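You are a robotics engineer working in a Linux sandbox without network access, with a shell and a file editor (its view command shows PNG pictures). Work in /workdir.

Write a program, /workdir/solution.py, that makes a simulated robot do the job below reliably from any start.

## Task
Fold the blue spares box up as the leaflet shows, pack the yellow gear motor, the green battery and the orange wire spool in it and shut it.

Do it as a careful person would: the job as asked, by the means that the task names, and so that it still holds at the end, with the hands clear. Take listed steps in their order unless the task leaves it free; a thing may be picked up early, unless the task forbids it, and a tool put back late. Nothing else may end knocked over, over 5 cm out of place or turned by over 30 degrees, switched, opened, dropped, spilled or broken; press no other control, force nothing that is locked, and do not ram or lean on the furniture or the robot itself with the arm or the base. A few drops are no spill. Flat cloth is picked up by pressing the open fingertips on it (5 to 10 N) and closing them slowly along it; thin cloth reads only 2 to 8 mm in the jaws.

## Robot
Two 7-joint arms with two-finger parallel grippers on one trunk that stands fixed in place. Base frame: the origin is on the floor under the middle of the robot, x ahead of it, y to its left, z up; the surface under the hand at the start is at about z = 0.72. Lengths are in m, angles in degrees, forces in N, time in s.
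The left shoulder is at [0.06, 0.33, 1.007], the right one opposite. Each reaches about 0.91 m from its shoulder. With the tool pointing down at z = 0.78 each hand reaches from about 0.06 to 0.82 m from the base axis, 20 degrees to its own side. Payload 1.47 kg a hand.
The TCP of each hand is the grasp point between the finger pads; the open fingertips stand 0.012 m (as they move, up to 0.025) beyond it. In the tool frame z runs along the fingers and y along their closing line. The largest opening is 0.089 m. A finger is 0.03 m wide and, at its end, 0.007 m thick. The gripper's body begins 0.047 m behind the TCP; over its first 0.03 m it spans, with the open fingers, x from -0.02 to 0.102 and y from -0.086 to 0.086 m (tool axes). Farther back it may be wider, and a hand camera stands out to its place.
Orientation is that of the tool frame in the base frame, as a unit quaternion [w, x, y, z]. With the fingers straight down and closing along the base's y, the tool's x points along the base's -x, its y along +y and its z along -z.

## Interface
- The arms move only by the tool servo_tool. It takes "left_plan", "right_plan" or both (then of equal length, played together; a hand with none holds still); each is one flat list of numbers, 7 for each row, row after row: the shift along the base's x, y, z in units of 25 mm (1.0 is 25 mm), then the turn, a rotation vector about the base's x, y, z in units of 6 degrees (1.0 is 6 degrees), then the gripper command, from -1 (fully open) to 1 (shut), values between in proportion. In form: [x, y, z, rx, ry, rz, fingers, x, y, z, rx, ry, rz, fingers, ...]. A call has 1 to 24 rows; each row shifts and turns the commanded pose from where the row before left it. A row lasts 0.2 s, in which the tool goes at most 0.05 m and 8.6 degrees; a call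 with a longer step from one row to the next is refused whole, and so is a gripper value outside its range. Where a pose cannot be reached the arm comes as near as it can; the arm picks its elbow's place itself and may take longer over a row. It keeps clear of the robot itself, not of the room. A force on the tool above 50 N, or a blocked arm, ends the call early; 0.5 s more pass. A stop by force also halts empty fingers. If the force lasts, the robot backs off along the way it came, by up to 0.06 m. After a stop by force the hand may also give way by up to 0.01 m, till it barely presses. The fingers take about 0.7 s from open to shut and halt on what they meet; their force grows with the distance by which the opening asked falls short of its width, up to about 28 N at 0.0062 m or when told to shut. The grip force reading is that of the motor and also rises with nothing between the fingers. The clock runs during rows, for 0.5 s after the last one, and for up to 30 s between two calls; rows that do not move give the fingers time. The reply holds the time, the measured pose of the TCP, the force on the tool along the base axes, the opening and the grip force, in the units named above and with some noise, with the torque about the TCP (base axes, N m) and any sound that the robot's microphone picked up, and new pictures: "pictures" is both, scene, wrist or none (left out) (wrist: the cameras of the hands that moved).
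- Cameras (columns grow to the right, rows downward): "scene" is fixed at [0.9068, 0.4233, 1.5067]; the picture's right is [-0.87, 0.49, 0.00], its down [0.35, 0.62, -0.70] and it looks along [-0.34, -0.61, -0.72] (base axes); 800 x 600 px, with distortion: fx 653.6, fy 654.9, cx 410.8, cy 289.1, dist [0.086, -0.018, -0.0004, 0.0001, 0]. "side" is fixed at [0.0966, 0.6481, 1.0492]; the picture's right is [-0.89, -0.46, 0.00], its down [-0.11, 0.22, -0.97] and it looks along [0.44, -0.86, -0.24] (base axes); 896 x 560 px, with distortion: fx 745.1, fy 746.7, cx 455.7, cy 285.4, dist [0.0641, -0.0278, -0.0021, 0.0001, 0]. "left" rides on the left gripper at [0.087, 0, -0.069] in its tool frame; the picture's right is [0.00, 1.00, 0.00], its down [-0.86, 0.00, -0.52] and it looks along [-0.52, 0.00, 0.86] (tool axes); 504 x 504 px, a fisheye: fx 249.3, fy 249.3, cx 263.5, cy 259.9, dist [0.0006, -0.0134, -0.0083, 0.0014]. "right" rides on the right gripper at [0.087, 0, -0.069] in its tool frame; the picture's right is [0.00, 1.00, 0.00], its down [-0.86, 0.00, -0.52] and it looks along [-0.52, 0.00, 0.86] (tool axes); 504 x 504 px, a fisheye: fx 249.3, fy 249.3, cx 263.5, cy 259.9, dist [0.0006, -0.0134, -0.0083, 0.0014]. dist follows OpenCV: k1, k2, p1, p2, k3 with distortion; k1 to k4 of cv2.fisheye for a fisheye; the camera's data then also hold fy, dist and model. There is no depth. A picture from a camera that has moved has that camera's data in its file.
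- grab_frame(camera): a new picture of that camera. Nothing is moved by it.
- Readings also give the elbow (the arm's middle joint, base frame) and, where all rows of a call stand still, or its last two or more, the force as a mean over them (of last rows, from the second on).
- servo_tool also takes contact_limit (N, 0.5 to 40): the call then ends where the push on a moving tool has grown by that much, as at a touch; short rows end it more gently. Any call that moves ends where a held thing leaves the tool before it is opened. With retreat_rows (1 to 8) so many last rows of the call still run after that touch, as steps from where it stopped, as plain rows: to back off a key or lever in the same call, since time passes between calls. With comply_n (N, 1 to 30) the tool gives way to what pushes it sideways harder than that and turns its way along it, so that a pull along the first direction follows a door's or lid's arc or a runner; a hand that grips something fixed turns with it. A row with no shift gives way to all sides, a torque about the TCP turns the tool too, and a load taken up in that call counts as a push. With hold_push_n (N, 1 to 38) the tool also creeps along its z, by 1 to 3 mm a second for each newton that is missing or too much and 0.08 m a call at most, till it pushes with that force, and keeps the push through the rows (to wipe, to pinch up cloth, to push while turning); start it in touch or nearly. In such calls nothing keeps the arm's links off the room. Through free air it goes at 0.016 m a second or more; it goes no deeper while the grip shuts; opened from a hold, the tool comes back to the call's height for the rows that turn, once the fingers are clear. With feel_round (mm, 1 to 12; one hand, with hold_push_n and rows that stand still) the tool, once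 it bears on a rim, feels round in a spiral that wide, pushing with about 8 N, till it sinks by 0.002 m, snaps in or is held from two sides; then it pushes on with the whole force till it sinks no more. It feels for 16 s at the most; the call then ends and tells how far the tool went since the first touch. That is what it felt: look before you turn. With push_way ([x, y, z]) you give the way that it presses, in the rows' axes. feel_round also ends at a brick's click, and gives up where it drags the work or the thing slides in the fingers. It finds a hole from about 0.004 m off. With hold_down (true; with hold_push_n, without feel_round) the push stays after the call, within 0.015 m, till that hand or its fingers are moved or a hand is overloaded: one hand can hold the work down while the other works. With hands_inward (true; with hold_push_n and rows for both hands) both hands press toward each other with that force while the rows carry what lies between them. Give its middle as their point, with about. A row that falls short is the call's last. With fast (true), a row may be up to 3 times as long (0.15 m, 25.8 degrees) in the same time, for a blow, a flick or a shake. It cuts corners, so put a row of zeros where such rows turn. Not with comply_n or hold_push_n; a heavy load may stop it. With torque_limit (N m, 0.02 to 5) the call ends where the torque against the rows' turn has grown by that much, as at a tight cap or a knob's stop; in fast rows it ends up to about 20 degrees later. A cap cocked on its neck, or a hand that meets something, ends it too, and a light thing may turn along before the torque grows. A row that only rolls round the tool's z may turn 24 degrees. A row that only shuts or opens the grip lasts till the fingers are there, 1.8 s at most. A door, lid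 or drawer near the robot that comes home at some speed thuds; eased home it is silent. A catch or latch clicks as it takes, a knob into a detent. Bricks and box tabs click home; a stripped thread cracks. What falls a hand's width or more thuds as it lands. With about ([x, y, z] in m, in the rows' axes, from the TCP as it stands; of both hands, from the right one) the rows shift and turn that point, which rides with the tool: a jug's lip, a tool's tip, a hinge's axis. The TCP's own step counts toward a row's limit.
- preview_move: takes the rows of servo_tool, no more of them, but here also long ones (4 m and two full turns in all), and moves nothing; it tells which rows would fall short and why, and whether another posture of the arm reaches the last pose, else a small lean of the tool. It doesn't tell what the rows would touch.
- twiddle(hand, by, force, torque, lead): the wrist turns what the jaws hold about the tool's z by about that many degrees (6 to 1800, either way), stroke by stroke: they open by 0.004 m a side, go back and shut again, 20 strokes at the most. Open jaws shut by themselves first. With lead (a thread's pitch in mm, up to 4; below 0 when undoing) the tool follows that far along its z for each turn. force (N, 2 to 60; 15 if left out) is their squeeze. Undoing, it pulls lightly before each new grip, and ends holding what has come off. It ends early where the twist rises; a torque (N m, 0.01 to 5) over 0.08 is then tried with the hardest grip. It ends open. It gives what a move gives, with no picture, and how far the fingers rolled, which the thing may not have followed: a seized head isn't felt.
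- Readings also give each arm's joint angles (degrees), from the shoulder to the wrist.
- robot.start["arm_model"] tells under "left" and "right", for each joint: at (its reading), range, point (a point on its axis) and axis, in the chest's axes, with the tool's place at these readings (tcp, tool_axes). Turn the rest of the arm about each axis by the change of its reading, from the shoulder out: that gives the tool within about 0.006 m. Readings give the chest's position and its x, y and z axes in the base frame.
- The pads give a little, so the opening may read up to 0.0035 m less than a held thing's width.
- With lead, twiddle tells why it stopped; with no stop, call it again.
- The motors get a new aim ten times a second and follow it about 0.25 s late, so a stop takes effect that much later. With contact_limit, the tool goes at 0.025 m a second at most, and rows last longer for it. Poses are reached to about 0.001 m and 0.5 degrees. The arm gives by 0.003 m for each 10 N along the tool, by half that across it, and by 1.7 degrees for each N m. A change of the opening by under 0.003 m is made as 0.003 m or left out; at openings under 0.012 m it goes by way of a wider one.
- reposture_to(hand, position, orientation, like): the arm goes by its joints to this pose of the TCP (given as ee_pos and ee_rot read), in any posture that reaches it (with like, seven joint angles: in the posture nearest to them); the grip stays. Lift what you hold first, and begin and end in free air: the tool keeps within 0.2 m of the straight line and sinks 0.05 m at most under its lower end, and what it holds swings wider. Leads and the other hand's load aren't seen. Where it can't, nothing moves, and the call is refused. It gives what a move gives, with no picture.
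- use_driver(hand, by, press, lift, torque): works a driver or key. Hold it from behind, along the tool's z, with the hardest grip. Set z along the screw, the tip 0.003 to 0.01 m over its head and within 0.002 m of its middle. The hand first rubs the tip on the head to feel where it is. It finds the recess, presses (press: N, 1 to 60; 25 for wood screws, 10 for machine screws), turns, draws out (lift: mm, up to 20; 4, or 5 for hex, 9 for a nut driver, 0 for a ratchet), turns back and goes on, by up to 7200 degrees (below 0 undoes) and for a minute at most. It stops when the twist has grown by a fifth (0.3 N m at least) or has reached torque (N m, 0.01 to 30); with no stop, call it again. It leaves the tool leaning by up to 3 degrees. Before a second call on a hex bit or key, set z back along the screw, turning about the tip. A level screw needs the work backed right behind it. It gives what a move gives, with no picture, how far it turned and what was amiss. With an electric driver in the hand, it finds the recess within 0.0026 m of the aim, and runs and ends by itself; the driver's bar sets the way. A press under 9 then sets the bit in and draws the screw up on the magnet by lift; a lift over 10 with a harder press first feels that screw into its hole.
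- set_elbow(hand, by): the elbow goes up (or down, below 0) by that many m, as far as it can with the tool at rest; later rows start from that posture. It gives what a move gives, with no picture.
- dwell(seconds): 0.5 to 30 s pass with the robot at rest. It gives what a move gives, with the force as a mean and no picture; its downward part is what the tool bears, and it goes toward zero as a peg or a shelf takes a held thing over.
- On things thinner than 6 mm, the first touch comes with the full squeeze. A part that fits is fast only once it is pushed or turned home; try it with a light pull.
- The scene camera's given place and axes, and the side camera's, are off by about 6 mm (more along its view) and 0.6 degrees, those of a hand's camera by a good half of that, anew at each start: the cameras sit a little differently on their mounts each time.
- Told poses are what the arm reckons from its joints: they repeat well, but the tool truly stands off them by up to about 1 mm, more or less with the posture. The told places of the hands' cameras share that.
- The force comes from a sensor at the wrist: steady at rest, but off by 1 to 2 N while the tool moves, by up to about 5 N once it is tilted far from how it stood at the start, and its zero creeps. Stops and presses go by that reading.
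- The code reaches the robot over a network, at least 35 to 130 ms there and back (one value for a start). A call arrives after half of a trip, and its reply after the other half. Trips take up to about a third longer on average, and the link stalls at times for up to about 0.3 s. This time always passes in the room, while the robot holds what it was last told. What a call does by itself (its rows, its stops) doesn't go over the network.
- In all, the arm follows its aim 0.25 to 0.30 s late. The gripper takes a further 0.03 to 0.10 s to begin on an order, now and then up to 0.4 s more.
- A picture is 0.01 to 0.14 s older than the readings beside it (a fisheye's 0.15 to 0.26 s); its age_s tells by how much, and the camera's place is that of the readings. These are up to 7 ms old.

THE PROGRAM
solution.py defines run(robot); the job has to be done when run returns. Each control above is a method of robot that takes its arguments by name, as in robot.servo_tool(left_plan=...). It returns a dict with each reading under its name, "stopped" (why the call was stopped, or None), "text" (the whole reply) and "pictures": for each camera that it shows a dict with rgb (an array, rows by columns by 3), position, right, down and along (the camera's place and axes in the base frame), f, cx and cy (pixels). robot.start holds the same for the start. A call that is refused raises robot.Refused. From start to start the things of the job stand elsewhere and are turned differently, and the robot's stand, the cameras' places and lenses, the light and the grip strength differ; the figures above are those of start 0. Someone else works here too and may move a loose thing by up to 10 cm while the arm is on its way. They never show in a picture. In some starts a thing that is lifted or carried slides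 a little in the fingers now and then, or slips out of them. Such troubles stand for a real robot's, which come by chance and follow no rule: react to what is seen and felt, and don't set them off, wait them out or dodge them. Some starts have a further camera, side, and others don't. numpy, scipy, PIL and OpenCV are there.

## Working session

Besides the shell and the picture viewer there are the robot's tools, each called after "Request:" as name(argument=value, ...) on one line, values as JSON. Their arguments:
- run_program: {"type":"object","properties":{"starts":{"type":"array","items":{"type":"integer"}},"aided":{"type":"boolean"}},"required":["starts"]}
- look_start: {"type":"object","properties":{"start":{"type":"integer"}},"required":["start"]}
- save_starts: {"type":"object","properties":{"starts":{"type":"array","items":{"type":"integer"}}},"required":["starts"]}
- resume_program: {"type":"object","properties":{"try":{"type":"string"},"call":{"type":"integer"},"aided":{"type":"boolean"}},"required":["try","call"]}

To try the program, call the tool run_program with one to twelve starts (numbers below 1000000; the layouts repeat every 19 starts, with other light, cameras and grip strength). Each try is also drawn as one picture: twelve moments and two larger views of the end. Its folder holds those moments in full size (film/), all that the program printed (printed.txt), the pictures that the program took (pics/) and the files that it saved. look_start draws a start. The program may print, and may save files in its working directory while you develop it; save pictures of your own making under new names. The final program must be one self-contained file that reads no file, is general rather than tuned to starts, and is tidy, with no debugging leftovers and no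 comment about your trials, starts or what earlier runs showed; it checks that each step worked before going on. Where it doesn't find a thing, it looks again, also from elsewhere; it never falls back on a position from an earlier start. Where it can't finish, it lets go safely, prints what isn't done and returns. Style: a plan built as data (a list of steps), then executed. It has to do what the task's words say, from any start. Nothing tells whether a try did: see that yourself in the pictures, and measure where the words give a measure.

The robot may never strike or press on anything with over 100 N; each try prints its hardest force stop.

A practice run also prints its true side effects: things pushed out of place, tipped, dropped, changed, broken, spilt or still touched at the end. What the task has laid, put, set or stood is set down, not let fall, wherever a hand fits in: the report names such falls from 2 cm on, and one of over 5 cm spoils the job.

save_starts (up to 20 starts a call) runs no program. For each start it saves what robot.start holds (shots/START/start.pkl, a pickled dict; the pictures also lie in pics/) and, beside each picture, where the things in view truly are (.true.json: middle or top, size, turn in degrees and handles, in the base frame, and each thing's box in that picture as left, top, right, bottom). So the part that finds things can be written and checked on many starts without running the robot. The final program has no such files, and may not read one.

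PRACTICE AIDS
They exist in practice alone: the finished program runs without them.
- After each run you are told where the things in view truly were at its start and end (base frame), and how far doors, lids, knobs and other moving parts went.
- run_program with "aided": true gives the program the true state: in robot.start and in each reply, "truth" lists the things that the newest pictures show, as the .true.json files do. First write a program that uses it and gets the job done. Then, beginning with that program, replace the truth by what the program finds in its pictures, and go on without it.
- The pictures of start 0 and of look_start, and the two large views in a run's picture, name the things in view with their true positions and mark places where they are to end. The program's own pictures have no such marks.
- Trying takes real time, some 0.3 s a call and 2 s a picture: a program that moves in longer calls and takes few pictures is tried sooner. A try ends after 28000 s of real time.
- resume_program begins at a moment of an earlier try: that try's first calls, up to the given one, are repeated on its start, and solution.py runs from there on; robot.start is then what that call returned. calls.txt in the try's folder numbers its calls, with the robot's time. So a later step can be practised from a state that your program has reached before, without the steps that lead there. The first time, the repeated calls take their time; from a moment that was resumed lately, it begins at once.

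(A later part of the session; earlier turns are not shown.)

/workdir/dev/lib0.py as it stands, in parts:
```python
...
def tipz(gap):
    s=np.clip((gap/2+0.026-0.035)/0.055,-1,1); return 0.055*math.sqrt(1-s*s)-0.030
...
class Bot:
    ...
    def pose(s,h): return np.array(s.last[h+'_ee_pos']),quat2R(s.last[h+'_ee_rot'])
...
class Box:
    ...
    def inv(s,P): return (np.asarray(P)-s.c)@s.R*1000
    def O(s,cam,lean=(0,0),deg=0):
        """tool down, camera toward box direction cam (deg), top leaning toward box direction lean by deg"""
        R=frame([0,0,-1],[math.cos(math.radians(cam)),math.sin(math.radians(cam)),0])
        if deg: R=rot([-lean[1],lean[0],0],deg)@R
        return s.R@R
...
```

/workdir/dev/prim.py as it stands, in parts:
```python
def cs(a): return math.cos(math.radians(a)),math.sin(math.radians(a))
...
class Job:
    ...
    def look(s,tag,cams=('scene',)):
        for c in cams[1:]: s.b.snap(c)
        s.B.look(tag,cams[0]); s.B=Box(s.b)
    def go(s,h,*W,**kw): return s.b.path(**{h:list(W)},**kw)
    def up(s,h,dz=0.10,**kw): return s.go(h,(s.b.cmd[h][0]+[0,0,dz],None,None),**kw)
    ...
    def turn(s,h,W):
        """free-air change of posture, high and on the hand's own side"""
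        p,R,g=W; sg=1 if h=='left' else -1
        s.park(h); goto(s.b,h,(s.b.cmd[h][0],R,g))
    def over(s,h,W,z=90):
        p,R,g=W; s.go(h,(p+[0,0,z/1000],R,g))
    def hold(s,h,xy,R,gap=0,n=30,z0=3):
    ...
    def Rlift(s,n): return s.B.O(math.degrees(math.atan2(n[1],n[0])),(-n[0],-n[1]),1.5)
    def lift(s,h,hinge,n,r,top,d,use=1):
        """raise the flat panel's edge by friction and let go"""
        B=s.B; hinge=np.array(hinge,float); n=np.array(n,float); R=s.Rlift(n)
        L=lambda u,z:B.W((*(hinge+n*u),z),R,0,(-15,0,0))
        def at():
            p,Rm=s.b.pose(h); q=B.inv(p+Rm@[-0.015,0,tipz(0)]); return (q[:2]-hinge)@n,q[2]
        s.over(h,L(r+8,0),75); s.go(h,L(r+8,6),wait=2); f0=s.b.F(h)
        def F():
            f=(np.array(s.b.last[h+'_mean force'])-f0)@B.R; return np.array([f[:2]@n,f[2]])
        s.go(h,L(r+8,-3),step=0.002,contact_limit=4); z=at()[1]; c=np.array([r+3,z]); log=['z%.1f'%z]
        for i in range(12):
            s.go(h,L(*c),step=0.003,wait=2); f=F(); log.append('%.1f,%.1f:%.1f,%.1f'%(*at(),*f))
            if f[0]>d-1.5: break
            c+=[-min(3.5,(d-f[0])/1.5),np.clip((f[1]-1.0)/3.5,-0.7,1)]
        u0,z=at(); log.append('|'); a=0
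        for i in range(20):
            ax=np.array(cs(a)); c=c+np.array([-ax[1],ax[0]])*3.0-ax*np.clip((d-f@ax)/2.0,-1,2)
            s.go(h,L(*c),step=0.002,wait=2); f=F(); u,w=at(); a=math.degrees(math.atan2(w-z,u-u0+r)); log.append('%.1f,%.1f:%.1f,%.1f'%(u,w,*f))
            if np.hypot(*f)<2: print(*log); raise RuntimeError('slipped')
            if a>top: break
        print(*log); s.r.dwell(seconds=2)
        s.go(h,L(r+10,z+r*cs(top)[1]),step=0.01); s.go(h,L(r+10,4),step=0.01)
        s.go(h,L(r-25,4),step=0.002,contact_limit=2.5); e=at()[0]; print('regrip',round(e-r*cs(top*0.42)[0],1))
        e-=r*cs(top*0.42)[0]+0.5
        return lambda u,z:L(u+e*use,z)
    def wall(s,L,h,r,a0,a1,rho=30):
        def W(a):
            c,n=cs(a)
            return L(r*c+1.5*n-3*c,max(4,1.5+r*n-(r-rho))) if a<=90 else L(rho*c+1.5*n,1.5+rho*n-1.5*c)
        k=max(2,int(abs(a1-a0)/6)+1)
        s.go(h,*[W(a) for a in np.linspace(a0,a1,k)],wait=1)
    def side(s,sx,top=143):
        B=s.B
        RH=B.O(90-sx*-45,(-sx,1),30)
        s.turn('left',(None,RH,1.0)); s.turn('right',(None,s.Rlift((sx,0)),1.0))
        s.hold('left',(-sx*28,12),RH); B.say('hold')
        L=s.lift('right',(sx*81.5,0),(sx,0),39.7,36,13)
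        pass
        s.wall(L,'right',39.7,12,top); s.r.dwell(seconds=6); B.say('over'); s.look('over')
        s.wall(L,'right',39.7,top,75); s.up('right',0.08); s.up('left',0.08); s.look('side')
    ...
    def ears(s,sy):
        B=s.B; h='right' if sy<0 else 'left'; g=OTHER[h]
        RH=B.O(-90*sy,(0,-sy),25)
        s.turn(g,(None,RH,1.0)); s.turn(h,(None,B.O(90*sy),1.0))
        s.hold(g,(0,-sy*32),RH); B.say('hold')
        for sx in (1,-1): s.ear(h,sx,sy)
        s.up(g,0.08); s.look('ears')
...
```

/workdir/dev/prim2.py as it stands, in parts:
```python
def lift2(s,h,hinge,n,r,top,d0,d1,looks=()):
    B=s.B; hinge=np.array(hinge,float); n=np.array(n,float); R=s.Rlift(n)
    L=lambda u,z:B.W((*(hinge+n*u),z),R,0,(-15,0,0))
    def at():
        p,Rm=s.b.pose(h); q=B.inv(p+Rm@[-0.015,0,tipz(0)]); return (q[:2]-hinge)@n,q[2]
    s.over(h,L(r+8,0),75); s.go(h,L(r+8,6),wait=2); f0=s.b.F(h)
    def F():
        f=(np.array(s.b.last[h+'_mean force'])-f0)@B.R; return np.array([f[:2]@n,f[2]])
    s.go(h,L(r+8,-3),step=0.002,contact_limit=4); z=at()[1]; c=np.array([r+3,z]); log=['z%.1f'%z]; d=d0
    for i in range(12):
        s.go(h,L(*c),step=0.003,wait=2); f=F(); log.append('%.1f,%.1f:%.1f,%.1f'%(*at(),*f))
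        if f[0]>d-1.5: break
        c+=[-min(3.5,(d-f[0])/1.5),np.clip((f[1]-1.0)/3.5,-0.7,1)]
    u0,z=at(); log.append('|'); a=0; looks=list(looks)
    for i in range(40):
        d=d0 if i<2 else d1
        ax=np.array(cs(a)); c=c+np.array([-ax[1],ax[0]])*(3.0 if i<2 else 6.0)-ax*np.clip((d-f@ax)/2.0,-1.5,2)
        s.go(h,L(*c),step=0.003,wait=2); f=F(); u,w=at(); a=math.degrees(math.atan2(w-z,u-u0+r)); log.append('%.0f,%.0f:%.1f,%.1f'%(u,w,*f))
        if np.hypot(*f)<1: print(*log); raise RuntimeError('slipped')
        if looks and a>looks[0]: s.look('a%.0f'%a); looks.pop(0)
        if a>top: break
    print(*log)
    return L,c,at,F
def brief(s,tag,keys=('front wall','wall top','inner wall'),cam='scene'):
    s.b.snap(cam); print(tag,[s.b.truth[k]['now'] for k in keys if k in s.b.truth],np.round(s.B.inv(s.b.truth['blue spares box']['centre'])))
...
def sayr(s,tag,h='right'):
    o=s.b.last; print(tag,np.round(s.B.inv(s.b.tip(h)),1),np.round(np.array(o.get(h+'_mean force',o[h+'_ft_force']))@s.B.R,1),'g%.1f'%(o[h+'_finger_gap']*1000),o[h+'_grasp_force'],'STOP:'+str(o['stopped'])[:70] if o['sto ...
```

```bash
cd /workdir
cat > dev/e9.py <<'E'
K=('front wall','wall top','inner wall','left side','right side','left front ear','right front ear','left back ear','right back ear')
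Job.look=lambda s,tag,cams=('scene',):[brief(s,tag,K,cam=c) for c in cams]
def relook(s,tag): s.look(tag); s.B=Box(s.b)
def side(s,sx,goal=147.5):
    B=s.B; h='right'
    RH=B.O(90-sx*-45,(-sx,1),30)
    s.turn('left',(None,RH,1.0)); s.turn('right',(None,s.Rlift((sx,0)),1.0))
    s.hold('left',(-sx*28,12),RH)
    L=s.lift('right',(sx*81.5,0),(sx,0),39.7,36,13)
    def ang():
        p,Rm=s.b.pose(h); q=B.inv(p+Rm@[-0.015,0,tipz(0)]); q0=B.inv(L(0,0)[0]+L(0,0)[1]@[-0.015,0,tipz(0)])
        u=sx*(q[0]-q0[0]); z=q[2]-1.5; return math.degrees(math.atan2(z,u)+math.asin(1.5/math.hypot(u,z)))
    top=150; s.wall(L,h,39.7,12,top)
    for i in range(4):
        a=ang()
        if a>goal-1: break
        t=top+min(8,(goal-a)*1.3); s.wall(L,h,39.7,top,t); top=t
    s.r.dwell(seconds=7); s.look('over %.1f %.1f'%(top,ang()))
    s.wall(L,h,39.7,top,78); s.up('right',0.08); s.up('left',0.08); relook(s,'side')
def ear(s,h,sx,sy,top=152,rho=30,a0=-32):
    B=s.B; R=B.O(90*sy,(sx,0),3); Rb=B.R.T@R
    V=np.array([(x,y,0) for x in(-15,15) for y in(-7,7)]+[(x,y,0) for x in(-8,8) for y in(-12,12)],float)@Rb.T
    def W(a,off=0,z=9):
        c,n=cs(a); u=np.array([-sx*n,sy*c,0]); m=np.array([sx*c,sy*n,0])
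        dd=-V@m; w=np.exp((dd-dd.max())/3); t=(w@V)/w.sum()
        return B.W(np.array([sx*82,sy*58.5,z])+u*(rho-t@u)+m*(1.5+dd.max()+off),R)
    s.over(h,W(a0,8),70); s.go(h,W(a0,8))
    s.go(h,*[W(a) for a in np.linspace(a0,top,23)],wait=1); s.r.dwell(seconds=6); s.look('  ear')
    s.go(h,*[W(a) for a in np.linspace(top,80,9)],W(80,4,80))
Job.ear=ear
def front(s):
    B=s.B; RH=B.O(90,(0,1),30)
    s.turn('left',(None,RH,1.0)); s.turn('right',(None,s.Rlift((0,-1)),1.0))
    s.hold('left',(0,35),RH)
    L,c,at,F=lift2(s,'right',(0,-61.5),(0,-1),85.7,58,9,4.5)
    s.go('right',*[L(u,z) for u,z in ((36,66),(28,58),(20,50),(12,42),(6,35),(3,32),(1,32))],step=0.005,wait=2)
    s.r.dwell(seconds=4); s.look('up')
    s.go('right',L(35,25),L(80,25),L(85,90)); s.look('rel')
def run(robot):
    s=Job(robot)
    side(s,1); side(s,-1); s.ears(-1); s.B=Box(s.b); s.ears(1); s.B=Box(s.b); front(s)
    s.B=B=Box(s.b); R=B.O(0); h='right'
    W=lambda u,z:B.W((0,-61.5-u,z),R,0)
    s.turn(h,(None,R,1.0))
    s.over(h,W(70,62),50); s.go(h,W(70,62)); s.go(h,W(40,64),W(10,70),step=0.008)
    for u,z in ((-1,69),(-9,64),(-16,57),(-21,48),(-25,39),(-26,30),(-25,22),(-21,15),(-17,11),(-14,10),(-12,9),(-10,8),(-8,8)):
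        o=s.go(h,W(u,z),step=0.004,wait=2,contact_limit=20); sayr(s,f'{u},{z}')
        if z<50 and u%2: s.look('')
    s.look('end')
    s.go(h,W(-30,20),W(-30,90),step=0.01); s.look('rel',('right','scene'))
E
sed -i "s/        print(\*log); s.r.dwell(seconds=2)/        s.r.dwell(seconds=2)/" dev/prim.py; sed -i "s/^    print(\*log)$/    pass/" dev/prim2.py; sed -i "s/; B.say('hold')//" dev/prim.py
cat dev/lib0.py dev/prim.py dev/prim2.py dev/e9.py > solution.py
```

```text
(no output)
```

Request:
run_program(starts=[11], aided=true)

```text
start 11: the program ran to its end; ended at 389 s after 207 calls; force stops 0; side effects: spares is still touched; picture: runs/021_start11/film.png
truly, at the start (base frame, m): blue spares box middle [0.48, -0.029, 0.721], turned -16.0 degrees; yellow gear motor middle [0.617, -0.308, 0.735], turned 180.0 degrees; blue spares box inside top [0.481, -0.027, 0.723], turned -16.0 degrees; green battery middle [0.531, -0.306, 0.733], turned 90.0 degrees; orange wire spool middle [0.444, -0.305, 0.738], turned 90.0 degrees; blue spares box back wall middle [0.503, 0.051, 0.721], turned to -0.0 degrees (shut 90.0, open 0.0); blue spares box left back ear middle [0.404, 0.077, 0.721], turned to 0.0 degrees (shut 90.0, open 0.0); blue spares box left side middle [0.382, -0.001, 0.721], turned to 0.0 degrees (shut 90.0, open 0.0); blue spares box lid middle [0.523, 0.125, 0.721], turned to -0.0 degrees (shut 90.0, open 0.0); blue spares box front wall middle [0.458, -0.108, 0.721], turned to -0.0 degrees (shut 90.0, open 0.0); blue spares box left lid wing middle [0.435, 0.152, 0.721], turned to 0.0 degrees (shut 90.0, open 0.0); blue spares box right back ear middle [0.6, 0.022, 0.721], turned to 0.0 degrees (shut 90.0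, open 0.0); blue spares box right side middle [0.579, -0.056, 0.721], turned to 0.0 degrees (shut 90.0, open 0.0); blue spares box left front ear middle [0.359, -0.082, 0.721], turned to -0.0 degrees (shut 90.0, open 0.0); blue spares box wall top middle [0.452, -0.131, 0.721], turned to -0.0 degrees (shut 90.0, open 0.0); blue spares box right lid wing middle [0.613, 0.102, 0.721], turned to 0.0 degrees (shut 90.0, open 0.0)
truly, at the end (base frame, m): blue spares box middle [0.478, -0.026, 0.721], turned -16.0 degrees; yellow gear motor middle [0.617, -0.308, 0.735], turned 180.0 degrees; blue spares box inside top [0.478, -0.025, 0.723], turned -16.0 degrees; green battery middle [0.531, -0.306, 0.733], turned 90.0 degrees; orange wire spool middle [0.444, -0.305, 0.738], turned 90.0 degrees; blue spares box back wall middle [0.501, 0.053, 0.721], turned to 0.3 degrees (shut 90.0, open 0.0); blue spares box left back ear middle [0.437, 0.046, 0.743], turned to 90.3 degrees (shut 90.0, open 0.0); blue spares box right back ear middle [0.551, 0.014, 0.743], turned to 87.0 degrees (shut 90.0, open 0.0); blue spares box inner wall middle [0.458, -0.092, 0.772], turned to 60.2 degrees (shut 90.0, open 0.0); blue spares box wall top middle [0.453, -0.109, 0.758], turned to 35.6 degrees (shut 90.0, open 0.0); blue spares box left side middle [0.398, -0.003, 0.742], turned to 87.7 degrees (shut 90.0, open 0.0); blue spares box right side middle [0.557, -0.049, 0.742], turned to 87.7 degrees (shut 90.0, open 0.0); blue spares box front wall middle [0.457, -0.097, 0.738], turned to 53.3 degrees (shut 90.0, open 0.0); blue spares box right front ear middle [0.515, -0.099, 0.743], turned to 86.8 degrees (shut 90.0, open 0.0); blue spares box left front ear middle [0.407,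 -0.067, 0.743], turned to 87.6 degrees (shut 90.0, open 0.0); blue spares box lid middle [0.522, 0.127, 0.722], turned to -0.2 degrees (shut 90.0, open 0.0)
truly, parts that move: blue spares box back wall turns from 90 (shut) to 0 (open) degrees: -0 at the start, -0 to 0.3 on the way, 0.3 at the end; blue spares box left back ear turns from 90 (shut) to 0 (open) degrees: 0 at the start, -30.2 to 153.9 on the way, 90.3 at the end; blue spares box left side turns from 90 (shut) to 0 (open) degrees: 0 at the start, 0 to 147 on the way, 87.7 at the end; blue spares box lid turns from 90 (shut) to 0 (open) degrees: -0 at the start, -0.2 to -0 on the way, -0.2 at the end; blue spares box front wall turns from 90 (shut) to 0 (open) degrees: -0 at the start, -0.1 to 93 on the way, 53.3 at the end; blue spares box left lid wing turns from 90 (shut) to 0 (open) degrees: 0 at the start, 0 to 0 on the way, -0 at the end; blue spares box right back ear turns from 90 (shut) to 0 (open) degrees: 0 at the start, -32.2 to 148 on the way, 87 at the end; blue spares box right side turns from 90 (shut) to 0 (open) degrees: 0 at the start, 0 to 147.5 on the way, 87.7 at the end
, -15.0, 0.2, -14.9] [-3.  0.  2.]
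regrip -3.6
over 159.3 148.2 [0.0, -0.0, -0.0, 147.0, 87.5, -30.3, -14.9, -30.2, -14.9] [5. 0. 1.]
side [0.0, -0.0, -0.0, 87.1, 87.4, -14.1, -14.9, -14.1, -14.9] [-2.  2.  2.]
  ear [-0.1, 0.0, 0.0, 87.1, 82.4, -14.1, 147.5, -14.1, -14.8] [2. 1. 1.]
  ear [-0.1, 0.0, 0.0, 80.1, 81.7, 151.1, 86.7, -14.1, -14.8] [2. 1. 1.]
ears [0.1, 0.0, 0.0, 79.5, 81.7, 89.1, 86.7, -14.1, -14.8] [-0.  1.  1.]
  ear [0.1, 0.0, 0.0, 79.5, 82.1, 89.1, 86.7, -14.0, 147.9] [1. 0. 1.]
  ear [0.1, 0.0, 0.0, 80.6, 82.1, 89.1, 86.7, 153.3, 87.1] [1. 0. 1.]
ears [0.1, 0.0, 0.0, 79.9, 82.1, 89.1, 86.7, 90.3, 87.1] [0. 0. 1.]
up [89.4, 2.2, 1.9, 79.9, 82.1, 89.4, 89.4, 90.3, 87.1] [2. 1. 1.]
rel [49.5, 1.4, 1.4, 79.9, 82.1, 89.1, 86.8, 90.3, 87.1] [2. 1. 1.]
-1,69 [  1.9 -59.2  72.9] [-0.  -0.4  5.8] g0.0 22.2 
-9,64 [  2.4 -50.5  68.4] [0.3 0.4 6.1] g0.0 22.9 
-16,57 [  1.  -46.7  58.4] [-0.8 -2.7  4.2] g0.0 22.8 
-21,48 [  0.8 -41.5  50.8] [-1.2 -4.8  7.2] g0.0 22.8 
 [93.0, 55.5, 16.6, 80.1, 81.7, 106.9, 112.9, 90.3, 87.1] [0. 0. 1.]
-25,39 [  2.1 -38.3  47. ] [ -4.3 -10.5  18.3] g0.0 21.6 
 [92.9, 52.3, 35.0, 81.2, 81.7, 106.9, 111.7, 90.3, 87.1] [0. 0. 1.]
-26,30 [  3.  -36.8  47.4] [ -7.8 -15.3  33.4] g0.0 21.9 STOP:stopped in row 5 (right hand): the force on the tool changed by as muc
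-25,22 [  3.2 -36.5  47.7] [ 0.3 -1.4  3. ] g0.0 21.8 STOP:stopped in row 5 (right hand): the force on the tool changed by as muc
 [92.0, 57.1, 28.5, 82.2, 82.4, 104.5, 104.9, 90.3, 87.1] [0. 0. 1.]
-21,15 [  3.4 -36.5  47.4] [ 0.1 -1.8  4. ] g0.0 22.6 STOP:stopped in row 5 (right hand): the force on the tool changed by as muc
 [91.7, 57.6, 29.4, 82.5, 82.5, 102.1, 102.1, 90.3, 87.1] [0. 0. 1.]
-17,11 [  3.6 -36.4  46.3] [-0.2 -1.5  4.5] g0.0 22.2 STOP:stopped in row 6 (right hand): the force on the tool changed by as muc
 [91.4, 57.2, 34.0, 82.7, 82.7, 98.9, 98.8, 90.3, 87.1] [0. 0. 1.]
-14,10 [  5.6 -34.2  36.8] [-0.5 -0.3  3.2] g0.0 22.9 STOP:stopped in row 9 (right hand): the force on the tool changed by as muc
-12,9 [  5.5 -34.2  32.2] [-0.2  0.9  3.2] g0.0 22.8 STOP:stopped in row 8 (right hand): the force on the tool changed by as muc
-10,8 [  3.5 -40.2  16.4] [ 2.9 15.  11.3] g0.0 22.9 
-8,8 [  3.  -41.3  15.3] [ 3.2 16.   7.6] g0.0 22.0 
end [90.0, 66.9, 112.2, 87.8, 87.8, 89.6, 89.6, 90.3, 87.0] [ 0. -1.  1.]
rel [53.3, 35.6, 60.2, 87.7, 87.7, 87.6, 86.8, 90.3, 87.0] [ 0. -1.  1.]
rel [53.3, 35.6, 60.2, 87.7, 87.7, 87.6, 86.8, 90.3, 87.0] [ 0. -1.  1.]
```

```bash
cd /workdir
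python3 - <<'E'
s=open('/workdir/dev/e9.py').read()
i=s.index('def run(robot)')
open('/workdir/dev/prim2.py','a').write(s[:i])
E
grep -n grab runs/021_start11/calls.txt | tr '\n' ';'
cat > dev/e10.py <<'E'
def square(s,h,sx):
    B=s.B; R=B.O(90 if h=='left' else -90); W=lambda x,z:B.W((sx*(x+7),0,z),R)
    s.over(h,W(102,33),40); s.go(h,W(102,33),W(81.5,33),step=0.006,wait=3); sayr(s,'sq',h); s.go(h,W(95,33),W(95,75))
def run(robot):
    s=Job(robot); B=s.B
    s.turn('left',(None,B.O(90,(0,1),30),1.0)); s.turn('right',(None,B.O(-90),1.0))
    s.hold('left',(0,30),B.O(90,(0,1),30))
    square(s,'right',1); square(s,'right',-1); s.look('sq'); s.up('left',0.08); relook(s,'')
    front(s)
    s.B=B=Box(s.b); R=B.O(0); h='right'
    W=lambda u,z:B.W((0,-61.5-u,z),R,0)
    s.turn(h,(None,R,1.0))
    s.over(h,W(74,62),50); s.go(h,W(74,62)); s.go(h,W(40,64),W(10,70),step=0.008)
    for u,z in ((0,69),(-8,64),(-15,57),(-20,48),(-24,39),(-26,30),(-25,22),(-23,15),(-21,11),(-19,8),(-17,6),(-15,5)):
        o=s.go(h,W(u,z),step=0.004,wait=2); sayr(s,f'{u},{z}')
        if z<50: s.look('')
        if o['stopped']: break
E
cat dev/lib0.py dev/prim.py dev/prim2.py dev/e10.py > solution.py
```

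```text
38:38 74.7 s grab_frame;42:42 81.9 s grab_frame;81:81 156.8 s grab_frame;85:85 163.2 s grab_frame;103:103 203.6 s grab_frame;109:109 222.0 s grab_frame;112:112 226.7 s grab_frame;130:130 262.7 s grab_frame;136:136 281.3 s grab_frame;139:139 286.5 s grab_frame;177:177 350.0 s grab_frame;179:179 352.1 s grab_frame;190:190 369.1 s grab_frame;192:192 370.8 s grab_frame;195:195 374.2 s grab_frame;197:197 376.0 s grab_frame;199:199 377.9 s grab_frame;204:204 386.5 s grab_frame;206:206 389.3 s grab_frame;207:207 389.4 s grab_frame;
```

Request:
resume_program(try="runs/021_start11", call=139, aided=true)

```text
start 11: the program ran to its end; ended at 419 s after 89 calls; force stops 0; side effects: spares is still touched; spares inner is still touched; picture: runs/022_start11/film.png
truly, at the start (base frame, m): blue spares box middle [0.48, -0.029, 0.721], turned -16.0 degrees; yellow gear motor middle [0.617, -0.308, 0.735], turned 180.0 degrees; blue spares box inside top [0.481, -0.027, 0.723], turned -16.0 degrees; green battery middle [0.531, -0.306, 0.733], turned 90.0 degrees; orange wire spool middle [0.444, -0.305, 0.738], turned 90.0 degrees; blue spares box back wall middle [0.503, 0.051, 0.721], turned to -0.0 degrees (shut 90.0, open 0.0); blue spares box left back ear middle [0.404, 0.077, 0.721], turned to 0.0 degrees (shut 90.0, open 0.0); blue spares box left side middle [0.382, -0.001, 0.721], turned to 0.0 degrees (shut 90.0, open 0.0); blue spares box lid middle [0.523, 0.125, 0.721], turned to -0.0 degrees (shut 90.0, open 0.0); blue spares box front wall middle [0.458, -0.108, 0.721], turned to -0.0 degrees (shut 90.0, open 0.0); blue spares box left lid wing middle [0.435, 0.152, 0.721], turned to 0.0 degrees (shut 90.0, open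 0.0); blue spares box right back ear middle [0.6, 0.022, 0.721], turned to 0.0 degrees (shut 90.0, open 0.0); blue spares box right side middle [0.579, -0.056, 0.721], turned to 0.0 degrees (shut 90.0, open 0.0); blue spares box left front ear middle [0.359, -0.082, 0.721], turned to -0.0 degrees (shut 90.0, open 0.0); blue spares box wall top middle [0.452, -0.131, 0.721], turned to -0.0 degrees (shut 90.0, open 0.0); blue spares box right lid wing middle [0.613, 0.102, 0.721], turned to 0.0 degrees (shut 90.0, open 0.0)
truly, at the end (base frame, m): blue spares box middle [0.477, -0.024, 0.721], turned -16.0 degrees; yellow gear motor middle [0.617, -0.308, 0.735], turned 180.0 degrees; blue spares box inside top [0.477, -0.023, 0.723], turned -16.0 degrees; green battery middle [0.531, -0.306, 0.733], turned 90.0 degrees; orange wire spool middle [0.444, -0.305, 0.738], turned 90.0 degrees; blue spares box inner wall middle [0.463, -0.07, 0.743], turned to 58.2 degrees (shut 90.0, open 0.0); blue spares box wall top middle [0.46, -0.081, 0.762], turned to 98.4 degrees (shut 90.0, open 0.0); blue spares box front wall middle [0.459, -0.084, 0.742], turned to 88.4 degrees (shut 90.0, open 0.0); blue spares box back wall middle [0.5, 0.054, 0.721], turned to 0.3 degrees (shut 90.0, open 0.0); blue spares box left back ear middle [0.438, 0.048, 0.741], turned to 90.2 degrees (shut 90.0, open 0.0); blue spares box right back ear middle [0.549, 0.016, 0.741], turned to 87.0 degrees (shut 90.0, open 0.0); blue spares box right front ear middle [0.513, -0.096, 0.742], turned to 89.5 degrees (shut 90.0, open 0.0); blue spares box left front ear middle [0.407, -0.065, 0.742], turned to 89.5 degrees (shut 90.0, open 0.0); blue spares box right side middle [0.555, -0.047, 0.742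], turned to 90.8 degrees (shut 90.0, open 0.0); blue spares box left side middle [0.399, -0.001, 0.742], turned to 90.8 degrees (shut 90.0, open 0.0); blue spares box lid middle [0.522, 0.128, 0.722], turned to -0.2 degrees (shut 90.0, open 0.0)
truly, parts that move: blue spares box back wall turns from 90 (shut) to 0 (open) degrees: -0 at the start, -0 to 0.3 on the way, 0.3 at the end; blue spares box left back ear turns from 90 (shut) to 0 (open) degrees: 0 at the start, -30.2 to 153.9 on the way, 90.2 at the end; blue spares box left side turns from 90 (shut) to 0 (open) degrees: 0 at the start, 0 to 147 on the way, 90.8 at the end; blue spares box lid turns from 90 (shut) to 0 (open) degrees: -0 at the start, -0.2 to -0 on the way, -0.2 at the end; blue spares box front wall turns from 90 (shut) to 0 (open) degrees: -0 at the start, -0.1 to 91 on the way, 88.4 at the end; blue spares box left lid wing turns from 90 (shut) to 0 (open) degrees: 0 at the start, 0 to 0 on the way, -0 at the end; blue spares box right back ear turns from 90 (shut) to 0 (open) degrees: 0 at the start, -32.2 to 148 on the way, 87 at the end; blue spares box right side turns from 90 (shut) to 0 (open) degrees: 0 at the start, 0 to 147.5 on the way, 90.8 at the end
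sq [94.9 -2.1 34.3] [ 9.7  0.8 -2.6] g0.0 22.7 
sq [-89.1   0.2  34.1] [-1.1 -0.3  2.3] g0.0 23.5 
sq [0.1, 0.0, 0.0, 83.6, 88.0, 89.0, 86.6, 90.3, 87.1] [ 0. -1.  1.]
 [0.1, 0.0, 0.0, 83.6, 88.0, 89.0, 86.6, 90.3, 87.1] [-1. -0.  1.]
up [89.7, 2.3, 1.8, 83.6, 87.6, 89.5, 89.5, 90.3, 87.0] [2. 2. 1.]
rel [49.7, 1.4, 1.4, 83.6, 87.6, 89.1, 86.8, 90.3, 87.0] [2. 2. 1.]
0,69 [  1.1 -59.1  73.9] [-0.1 -0.6  6. ] g0.0 23.2 
-8,64 [  1.1 -49.9  69.2] [-0.4  0.5  6.2] g0.0 23.0 
-15,57 [  0.8 -47.   59.7] [-0.5 -3.4  4.1] g0.0 22.7 
-20,48 [  0.8 -41.3  50.4] [-0.8 -2.9  4.2] g0.0 22.5 
 [91.0, 62.5, 13.4, 84.4, 87.0, 97.2, 97.0, 90.2, 87.0] [0. 0. 1.]
-24,39 [  1.3 -37.2  43.4] [-0.6 -4.2  7.4] g0.0 22.0 
 [91.0, 79.2, 13.9, 87.3, 87.4, 99.5, 97.2, 90.2, 87.0] [0. 0. 1.]
-26,30 [  2.4 -33.5  34.7] [ 1.1 -0.6  6.5] g0.0 22.6 
 [90.8, 93.9, 21.3, 89.9, 89.9, 94.3, 94.5, 90.2, 87.0] [0. 0. 1.]
-25,22 [  2.2 -32.6  27.7] [0.1 1.  7.4] g0.0 22.3 
 [90.8, 98.6, 30.0, 90.7, 90.7, 93.3, 93.2, 90.2, 87.0] [0. 0. 1.]
-23,15 [  2.2 -32.   22.9] [-0.5  3.8 10.7] g0.0 22.9 
 [90.7, 99.0, 43.3, 90.7, 90.7, 92.1, 92.0, 90.2, 87.0] [0. 0. 1.]
-21,11 [  2.6 -33.2  18.7] [0.2 5.8 8.7] g0.0 22.5 
 [90.3, 98.8, 55.0, 90.8, 90.8, 90.4, 90.2, 90.2, 87.0] [0. 0. 1.]
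-19,8 [  2.3 -33.2  17.4] [ 0.1  7.5 10.6] g0.0 22.8 
 [89.8, 98.7, 56.0, 90.8, 90.8, 89.6, 89.6, 90.2, 87.0] [0. 0. 1.]
-17,6 [  2.4 -33.6  16.8] [-0.6  9.8 12. ] g0.0 22.6 
 [88.9, 98.5, 57.4, 90.8, 90.8, 89.5, 89.5, 90.2, 87.0] [0. 0. 1.]
-15,5 [  2.4 -34.2  16.7] [-0.7 10.5 13.8] g0.0 22.5 
 [88.4, 98.4, 58.2, 90.8, 90.8, 89.5, 89.5, 90.2, 87.0] [0. 0. 1.]
```

```bash
cd /workdir
tail -9 runs/022_start11/calls.txt
cat > dev/e11.py <<'E'
K=('front wall','wall top','inner wall','left side','right side')
def run(robot):
    s=Job(robot); B=s.B; R=B.O(0); h='right'
    W=lambda u,z:B.W((0,-61.5-u,z),R,0)
    for u,z in ((-26,19),(-24,20),(-22,20),(-20,20),(-18,20),(-16,20),(-14,20),(-14,16),(-14,12),(-14,8),(-16,6),(-18,6),(-20,6)):
        o=s.go(h,W(u,z),step=0.002,wait=2); sayr(s,f'{u},{z}'); s.look('   ')
        if o['stopped']: break
    s.go(h,W(-30,10),W(-30,90),step=0.01); s.look('rel',('right',))
E
cat dev/lib0.py dev/prim.py dev/prim2.py dev/e11.py > solution.py
```

```text
220 413.4 s grab_frame
221 414.9 s servo_tool
222 415.0 s grab_frame
223 416.2 s servo_tool
224 416.4 s grab_frame
225 417.6 s servo_tool
226 417.7 s grab_frame
227 419.0 s servo_tool
228 419.1 s grab_frame
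```

Request:
resume_program(try="runs/022_start11", call=222, aided=true)

```text
start 11: the program ran to its end; ended at 437 s after 28 calls; force stops 0; side effects: spares is still touched; picture: runs/023_start11/film.png
truly, at the start (base frame, m): blue spares box middle [0.48, -0.029, 0.721], turned -16.0 degrees; yellow gear motor middle [0.617, -0.308, 0.735], turned 180.0 degrees; blue spares box inside top [0.481, -0.027, 0.723], turned -16.0 degrees; green battery middle [0.531, -0.306, 0.733], turned 90.0 degrees; orange wire spool middle [0.444, -0.305, 0.738], turned 90.0 degrees; blue spares box back wall middle [0.503, 0.051, 0.721], turned to -0.0 degrees (shut 90.0, open 0.0); blue spares box left back ear middle [0.404, 0.077, 0.721], turned to 0.0 degrees (shut 90.0, open 0.0); blue spares box left side middle [0.382, -0.001, 0.721], turned to 0.0 degrees (shut 90.0, open 0.0); blue spares box lid middle [0.523, 0.125, 0.721], turned to -0.0 degrees (shut 90.0, open 0.0); blue spares box front wall middle [0.458, -0.108, 0.721], turned to -0.0 degrees (shut 90.0, open 0.0); blue spares box left lid wing middle [0.435, 0.152, 0.721], turned to 0.0 degrees (shut 90.0, open 0.0); blue spares box right back ear middle [0.6, 0.022, 0.721], turned to 0.0 degrees (shut 90.0, open 0.0); blue spares box right side middle [0.579, -0.056, 0.721], turned to 0.0 degrees (shut 90.0, open 0.0); blue spares box left front ear middle [0.359, -0.082, 0.721], turned to -0.0 degrees (shut 90.0, open 0.0); blue spares box wall top middle [0.452, -0.131, 0.721], turned to -0.0 degrees (shut 90.0, open 0.0); blue spares box right lid wing middle [0.613, 0.102, 0.721], turned to 0.0 degrees (shut 90.0, open 0.0)
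truly, at the end (base frame, m): blue spares box middle [0.473, -0.029, 0.721], turned -18.0 degrees; yellow gear motor middle [0.617, -0.308, 0.735], turned 180.0 degrees; blue spares box inside top [0.474, -0.027, 0.723], turned -18.0 degrees; green battery middle [0.531, -0.306, 0.733], turned 90.0 degrees; orange wire spool middle [0.444, -0.305, 0.738], turned 90.0 degrees; blue spares box back wall middle [0.498, 0.049, 0.721], turned to 0.3 degrees (shut 90.0, open 0.0); blue spares box left back ear middle [0.435, 0.044, 0.743], turned to 90.2 degrees (shut 90.0, open 0.0); blue spares box right back ear middle [0.548, 0.01, 0.743], turned to 87.0 degrees (shut 90.0, open 0.0); blue spares box inner wall middle [0.453, -0.094, 0.773], turned to 33.7 degrees (shut 90.0, open 0.0); blue spares box wall top middle [0.448, -0.11, 0.757], turned to 57.2 degrees (shut 90.0, open 0.0); blue spares box left side middle [0.395, -0.004, 0.742], turned to 87.7 degrees (shut 90.0, open 0.0); blue spares box right side middle [0.552, -0.054, 0.742], turned to 88.0 degrees (shut 90.0, open 0.0); blue spares box front wall middle [0.451, -0.1, 0.738], turned to 52.4 degrees (shut 90.0, open 0.0); blue spares box right front ear middle [0.509, -0.103, 0.743], turned to 86.8 degrees (shut 90.0, open 0.0); blue spares box left front ear middle [0.402, -0.068, 0.743], turned to 88.3 degrees (shut 90.0, open 0.0); blue spares box lid middle [0.522, 0.123, 0.722], turned to -0.2 degrees (shut 90.0, open 0.0)
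truly, parts that move: blue spares box back wall turns from 90 (shut) to 0 (open) degrees: -0 at the start, -0 to 0.3 on the way, 0.3 at the end; blue spares box left back ear turns from 90 (shut) to 0 (open) degrees: 0 at the start, 0 to 90.3 on the way, 90.2 at the end; blue spares box left side turns from 90 (shut) to 0 (open) degrees: 0 at the start, 0 to 92.2 on the way, 87.7 at the end; blue spares box lid turns from 90 (shut) to 0 (open) degrees: -0 at the start, -0.2 to -0 on the way, -0.2 at the end; blue spares box front wall turns from 90 (shut) to 0 (open) degrees: -0 at the start, -0 to 91 on the way, 52.4 at the end; blue spares box left lid wing turns from 90 (shut) to 0 (open) degrees: 0 at the start, 0 to 0 on the way, -0 at the end; blue spares box right back ear turns from 90 (shut) to 0 (open) degrees: 0 at the start, 0 to 87.1 on the way, 87 at the end; blue spares box right side turns from 90 (shut) to 0 (open) degrees: 0 at the start, 0 to 92.2 on the way, 88 at the end
-26,19 [  1.5 -34.4  18.6] [3.2 8.7 5.7] g0.0 22.6 
    [89.1, 98.3, 57.4, 90.8, 90.8] [0. 0. 1.]
-24,20 [  1.4 -35.3  18.8] [3.9 9.4 3.5] g0.0 22.7 
    [88.4, 98.1, 58.7, 90.8, 90.8] [-1. -1.  1.]
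-22,20 [  0.6 -36.4  18.4] [ 3.8 11.8  2.4] g0.0 22.8 
    [88.4, 97.9, 58.9, 90.8, 90.8] [-1. -1.  1.]
-20,20 [ -0.1 -37.2  18.9] [ 3.  13.7  1.9] g0.0 22.9 
    [88.4, 97.8, 59.2, 90.8, 90.8] [-1. -2.  1.]
-18,20 [ -0.7 -38.3  18.7] [ 3.1 14.7  1.5] g0.0 23.1 
    [88.4, 97.7, 59.3, 90.8, 90.8] [-2. -4.  1.]
-16,20 [ -1.  -39.   18.8] [ 2.3 16.5  2.6] g0.0 22.6 
    [88.4, 97.6, 59.4, 90.8, 90.8] [-2. -5.  1.]
-14,20 [ -1.3 -40.1  19. ] [ 1.3 17.6  2.4] g0.0 22.1 
    [88.4, 97.5, 59.6, 90.8, 90.8] [-2. -6.  1.]
-14,16 [ -1.3 -40.4  18.9] [-0.8 15.1  8.9] g0.0 22.5 
    [88.4, 97.4, 59.7, 90.8, 90.8] [-2. -6.  1.]
-14,12 [ -1.2 -40.3  18.5] [-2.9 12.5 16.6] g0.0 22.7 
    [88.4, 97.4, 59.7, 90.8, 90.8] [-2. -6.  1.]
-14,8 [ -0.5 -39.1  15.7] [-1.5 13.4 18.6] g0.0 22.6 
    [88.4, 97.4, 59.7, 90.8, 90.8] [-2. -6.  1.]
-16,6 [  0.5 -37.8  12.9] [-1.6 12.6 17.6] g0.0 22.8 
    [88.4, 97.4, 59.7, 90.8, 90.8] [-2. -6.  1.]
-18,6 [  0.5 -37.3  11.2] [-0.7 11.1 15.9] g0.0 23.0 
    [88.4, 97.4, 59.8, 90.8, 90.8] [-2. -6.  1.]
-20,6 [  0.4 -37.1  10.1] [ 0.4  9.5 13.8] g0.0 22.8 
    [88.4, 97.3, 59.8, 90.8, 90.8] [-2. -6.  1.]
rel [52.4, 57.2, 33.7, 87.7, 88.0] [-2. -6.  1.]
```

```bash
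cd /workdir
cat > dev/e12.py <<'E'
def square(s,h,sx):
    B=s.B; R=B.O(90 if h=='left' else -90,(sx,0),15); W=lambda x,z:B.W((sx*(x+6),-20,z),R)
    s.over(h,W(100,33),40); s.go(h,W(100,33),W(82,33),step=0.006,wait=3); s.r.dwell(seconds=4); sayr(s,'sq',h); s.go(h,W(95,33),W(95,75))
def run(robot):
    s=Job(robot); B=s.B; h='right'; RH=B.O(0,(0,1),35)
    s.turn('left',(None,RH,1.0)); s.turn('right',(None,B.O(-90),1.0))
    s.hold('left',(0,38),RH)
    square(s,'right',1); square(s,'right',-1); s.look('sq')
    s.B=B=Box(s.b)
    L,c,at,F=lift2(s,'right',(0,-61.5),(0,-1),85.7,58,9,4.5)
    s.go('right',*[L(u,z) for u,z in ((36,66),(28,60),(20,58),(10,58),(2,62),(-6,66),(-14,63),(-22,56))],step=0.004,wait=2); sayr(s,'top'); s.look('')
    # L(u,z): u of the inner corner; outer corner is at u+30
    for u,z in ((-30,50),(-42,46),(-50,40),(-56,30),(-57,20),(-56,12),(-55,6)):
        o=s.go(h,L(u,z),step=0.004,wait=2); sayr(s,f'{u+30},{z}'); s.look('')
        if o['stopped']: return
E
cat dev/lib0.py dev/prim.py dev/prim2.py dev/e12.py > solution.py
```

```text
(no output)
```

Request:
resume_program(try="runs/021_start11", call=139, aided=true)

```text
start 11: the program ran to its end; ended at 387 s after 61 calls; force stops 0; side effects: spares is still touched; spares inner is still touched; picture: runs/024_start11/film.png
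truly, at the start (base frame, m): blue spares box middle [0.48, -0.029, 0.721], turned -16.0 degrees; yellow gear motor middle [0.617, -0.308, 0.735], turned 180.0 degrees; blue spares box inside top [0.481, -0.027, 0.723], turned -16.0 degrees; green battery middle [0.531, -0.306, 0.733], turned 90.0 degrees; orange wire spool middle [0.444, -0.305, 0.738], turned 90.0 degrees; blue spares box back wall middle [0.503, 0.051, 0.721], turned to -0.0 degrees (shut 90.0, open 0.0); blue spares box left back ear middle [0.404, 0.077, 0.721], turned to 0.0 degrees (shut 90.0, open 0.0); blue spares box left side middle [0.382, -0.001, 0.721], turned to 0.0 degrees (shut 90.0, open 0.0); blue spares box lid middle [0.523, 0.125, 0.721], turned to -0.0 degrees (shut 90.0, open 0.0); blue spares box front wall middle [0.458, -0.108, 0.721], turned to -0.0 degrees (shut 90.0, open 0.0); blue spares box left lid wing middle [0.435, 0.152, 0.721], turned to 0.0 degrees (shut 90.0, open 0.0); blue spares box right back ear middle [0.6, 0.022, 0.721], turned to 0.0 degrees (shut 90.0, open 0.0); blue spares box right side middle [0.579, -0.056, 0.721], turned to 0.0 degrees (shut 90.0, open 0.0); blue spares box left front ear middle [0.359, -0.082, 0.721], turned to -0.0 degrees (shut 90.0, open 0.0); blue spares box wall top middle [0.452, -0.131, 0.721], turned to -0.0 degrees (shut 90.0, open 0.0); blue spares box right lid wing middle [0.613, 0.102, 0.721], turned to 0.0 degrees (shut 90.0, open 0.0)
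truly, at the end (base frame, m): blue spares box middle [0.477, -0.025, 0.721], turned -16.0 degrees; yellow gear motor middle [0.617, -0.308, 0.735], turned 180.0 degrees; blue spares box inside top [0.478, -0.023, 0.723], turned -16.0 degrees; green battery middle [0.531, -0.306, 0.733], turned 90.0 degrees; orange wire spool middle [0.444, -0.305, 0.738], turned 90.0 degrees; blue spares box inner wall middle [0.465, -0.067, 0.744], turned to 50.2 degrees (shut 90.0, open 0.0); blue spares box back wall middle [0.5, 0.054, 0.721], turned to 0.3 degrees (shut 90.0, open 0.0); blue spares box wall top middle [0.461, -0.08, 0.762], turned to 98.3 degrees (shut 90.0, open 0.0); blue spares box front wall middle [0.46, -0.084, 0.742], turned to 90.6 degrees (shut 90.0, open 0.0); blue spares box left back ear middle [0.438, 0.047, 0.742], turned to 90.3 degrees (shut 90.0, open 0.0); blue spares box right back ear middle [0.55, 0.016, 0.742], turned to 87.0 degrees (shut 90.0, open 0.0); blue spares box right front ear middle [0.515, -0.096, 0.742], turned to 90.0 degrees (shut 90.0, open 0.0); blue spares box left front ear middle [0.408, -0.065, 0.742], turned to 90.0 degrees (shut 90.0, open 0.0); blue spares box right side middle [0.556, -0.047, 0.742], turned to 90.1 degrees (shut 90.0, open 0.0); blue spares box left side middle [0.399, -0.002, 0.742], turned to 90.3 degrees (shut 90.0, open 0.0); blue spares box lid middle [0.521, 0.128, 0.722], turned to -0.2 degrees (shut 90.0, open 0.0)
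truly, parts that move: blue spares box back wall turns from 90 (shut) to 0 (open) degrees: -0 at the start, -0 to 0.3 on the way, 0.3 at the end; blue spares box left back ear turns from 90 (shut) to 0 (open) degrees: 0 at the start, 0 to 90.3 on the way, 90.3 at the end; blue spares box left side turns from 90 (shut) to 0 (open) degrees: 0 at the start, 0 to 90.3 on the way, 90.3 at the end; blue spares box lid turns from 90 (shut) to 0 (open) degrees: -0 at the start, -0.2 to -0 on the way, -0.2 at the end; blue spares box front wall turns from 90 (shut) to 0 (open) degrees: -0 at the start, -0 to 90.7 on the way, 90.6 at the end; blue spares box left lid wing turns from 90 (shut) to 0 (open) degrees: 0 at the start, 0 to 0 on the way, -0 at the end; blue spares box right back ear turns from 90 (shut) to 0 (open) degrees: 0 at the start, 0 to 87.1 on the way, 87 at the end; blue spares box right side turns from 90 (shut) to 0 (open) degrees: 0 at the start, 0 to 92.2 on the way, 90.1 at the end
sq [ 88.5 -19.8  33.2] [ 2.3 -0.6 -0.1] g0.0 22.7 
sq [-88.8 -19.6  33.6] [-0.1 -0.2 -0.4] g0.0 22.8 
sq [0.1, 0.0, 0.0, 87.7, 88.0, 89.0, 86.6, 90.3, 87.1] [ 1. -1.  1.]
top [  0.6 -55.6  57.7] [ 0.5 -4.5  3.4] g0.0 22.2 
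 [90.7, 46.2, 10.7, 87.6, 87.7, 90.7, 90.3, 90.3, 87.1] [-0.  1.  1.]
0,50 [  0.7 -47.   52. ] [-0.1 -3.4  3.1] g0.0 22.7 
 [90.7, 65.1, 10.7, 87.6, 87.7, 91.3, 90.9, 90.3, 87.1] [-0.  1.  1.]
-12,46 [  0.2 -33.9  47.4] [ 0.2 -1.9  2.6] g0.0 21.9 
 [90.7, 75.7, 10.2, 88.0, 88.4, 91.9, 90.6, 90.3, 87.1] [-0.  1.  1.]
-20,40 [  0.6 -26.1  43.2] [-0.5 -3.1  5.6] g0.0 22.0 
 [90.7, 82.9, 9.5, 88.5, 88.7, 92.0, 90.5, 90.3, 87.1] [-0.  1.  1.]
-26,30 [  0.8 -18.1  34.1] [ 0.1 -1.1  6. ] g0.0 22.4 
 [90.7, 97.9, 13.2, 90.2, 90.0, 91.3, 90.1, 90.3, 87.0] [-0.  1.  1.]
-27,20 [  0.6 -15.8  25. ] [0.6 0.8 5.7] g0.0 21.4 
 [90.7, 98.6, 28.8, 90.3, 90.1, 90.4, 90.1, 90.3, 87.0] [-0.  1.  1.]
-26,12 [  0.4 -16.7  15.8] [1.  1.8 3.9] g0.0 22.2 
 [90.6, 98.4, 42.6, 90.3, 90.1, 90.0, 90.0, 90.3, 87.0] [-0.  1.  1.]
-25,6 [  0.  -17.5   8.9] [0.5 1.9 3.2] g0.0 22.3 
 [90.6, 98.3, 50.2, 90.3, 90.1, 90.0, 90.0, 90.3, 87.0] [-0.  1.  1.]
```

```bash
cd /workdir
tail -1 runs/024_start11/calls.txt
cat > dev/e11.py <<'E'
K=('front wall','wall top','inner wall','left side','right side')
def run(robot):
    s=Job(robot); B=s.B; R=s.Rlift((0,-1)); h='right'
    W=lambda u,z:B.W((0,-61.5-u,z),R,0,(15,0,0))
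    for u,z in ((-22,5),(-18,5),(-15,6),(-12,7),(-9,8),(-6,8),(-3,8),(0,8),(0,4),(0,0),(-3,0),(-6,0)):
        o=s.go(h,W(u,z),step=0.002,wait=2); sayr(s,f'{u},{z}'); s.look('   ')
        if o['stopped']: break
    s.go(h,W(-20,10),W(-30,90),step=0.01); s.look('rel',('right',))
E
cat dev/lib0.py dev/prim.py dev/prim2.py dev/e11.py > solution.py
```

```text
200 387.3 s grab_frame
```

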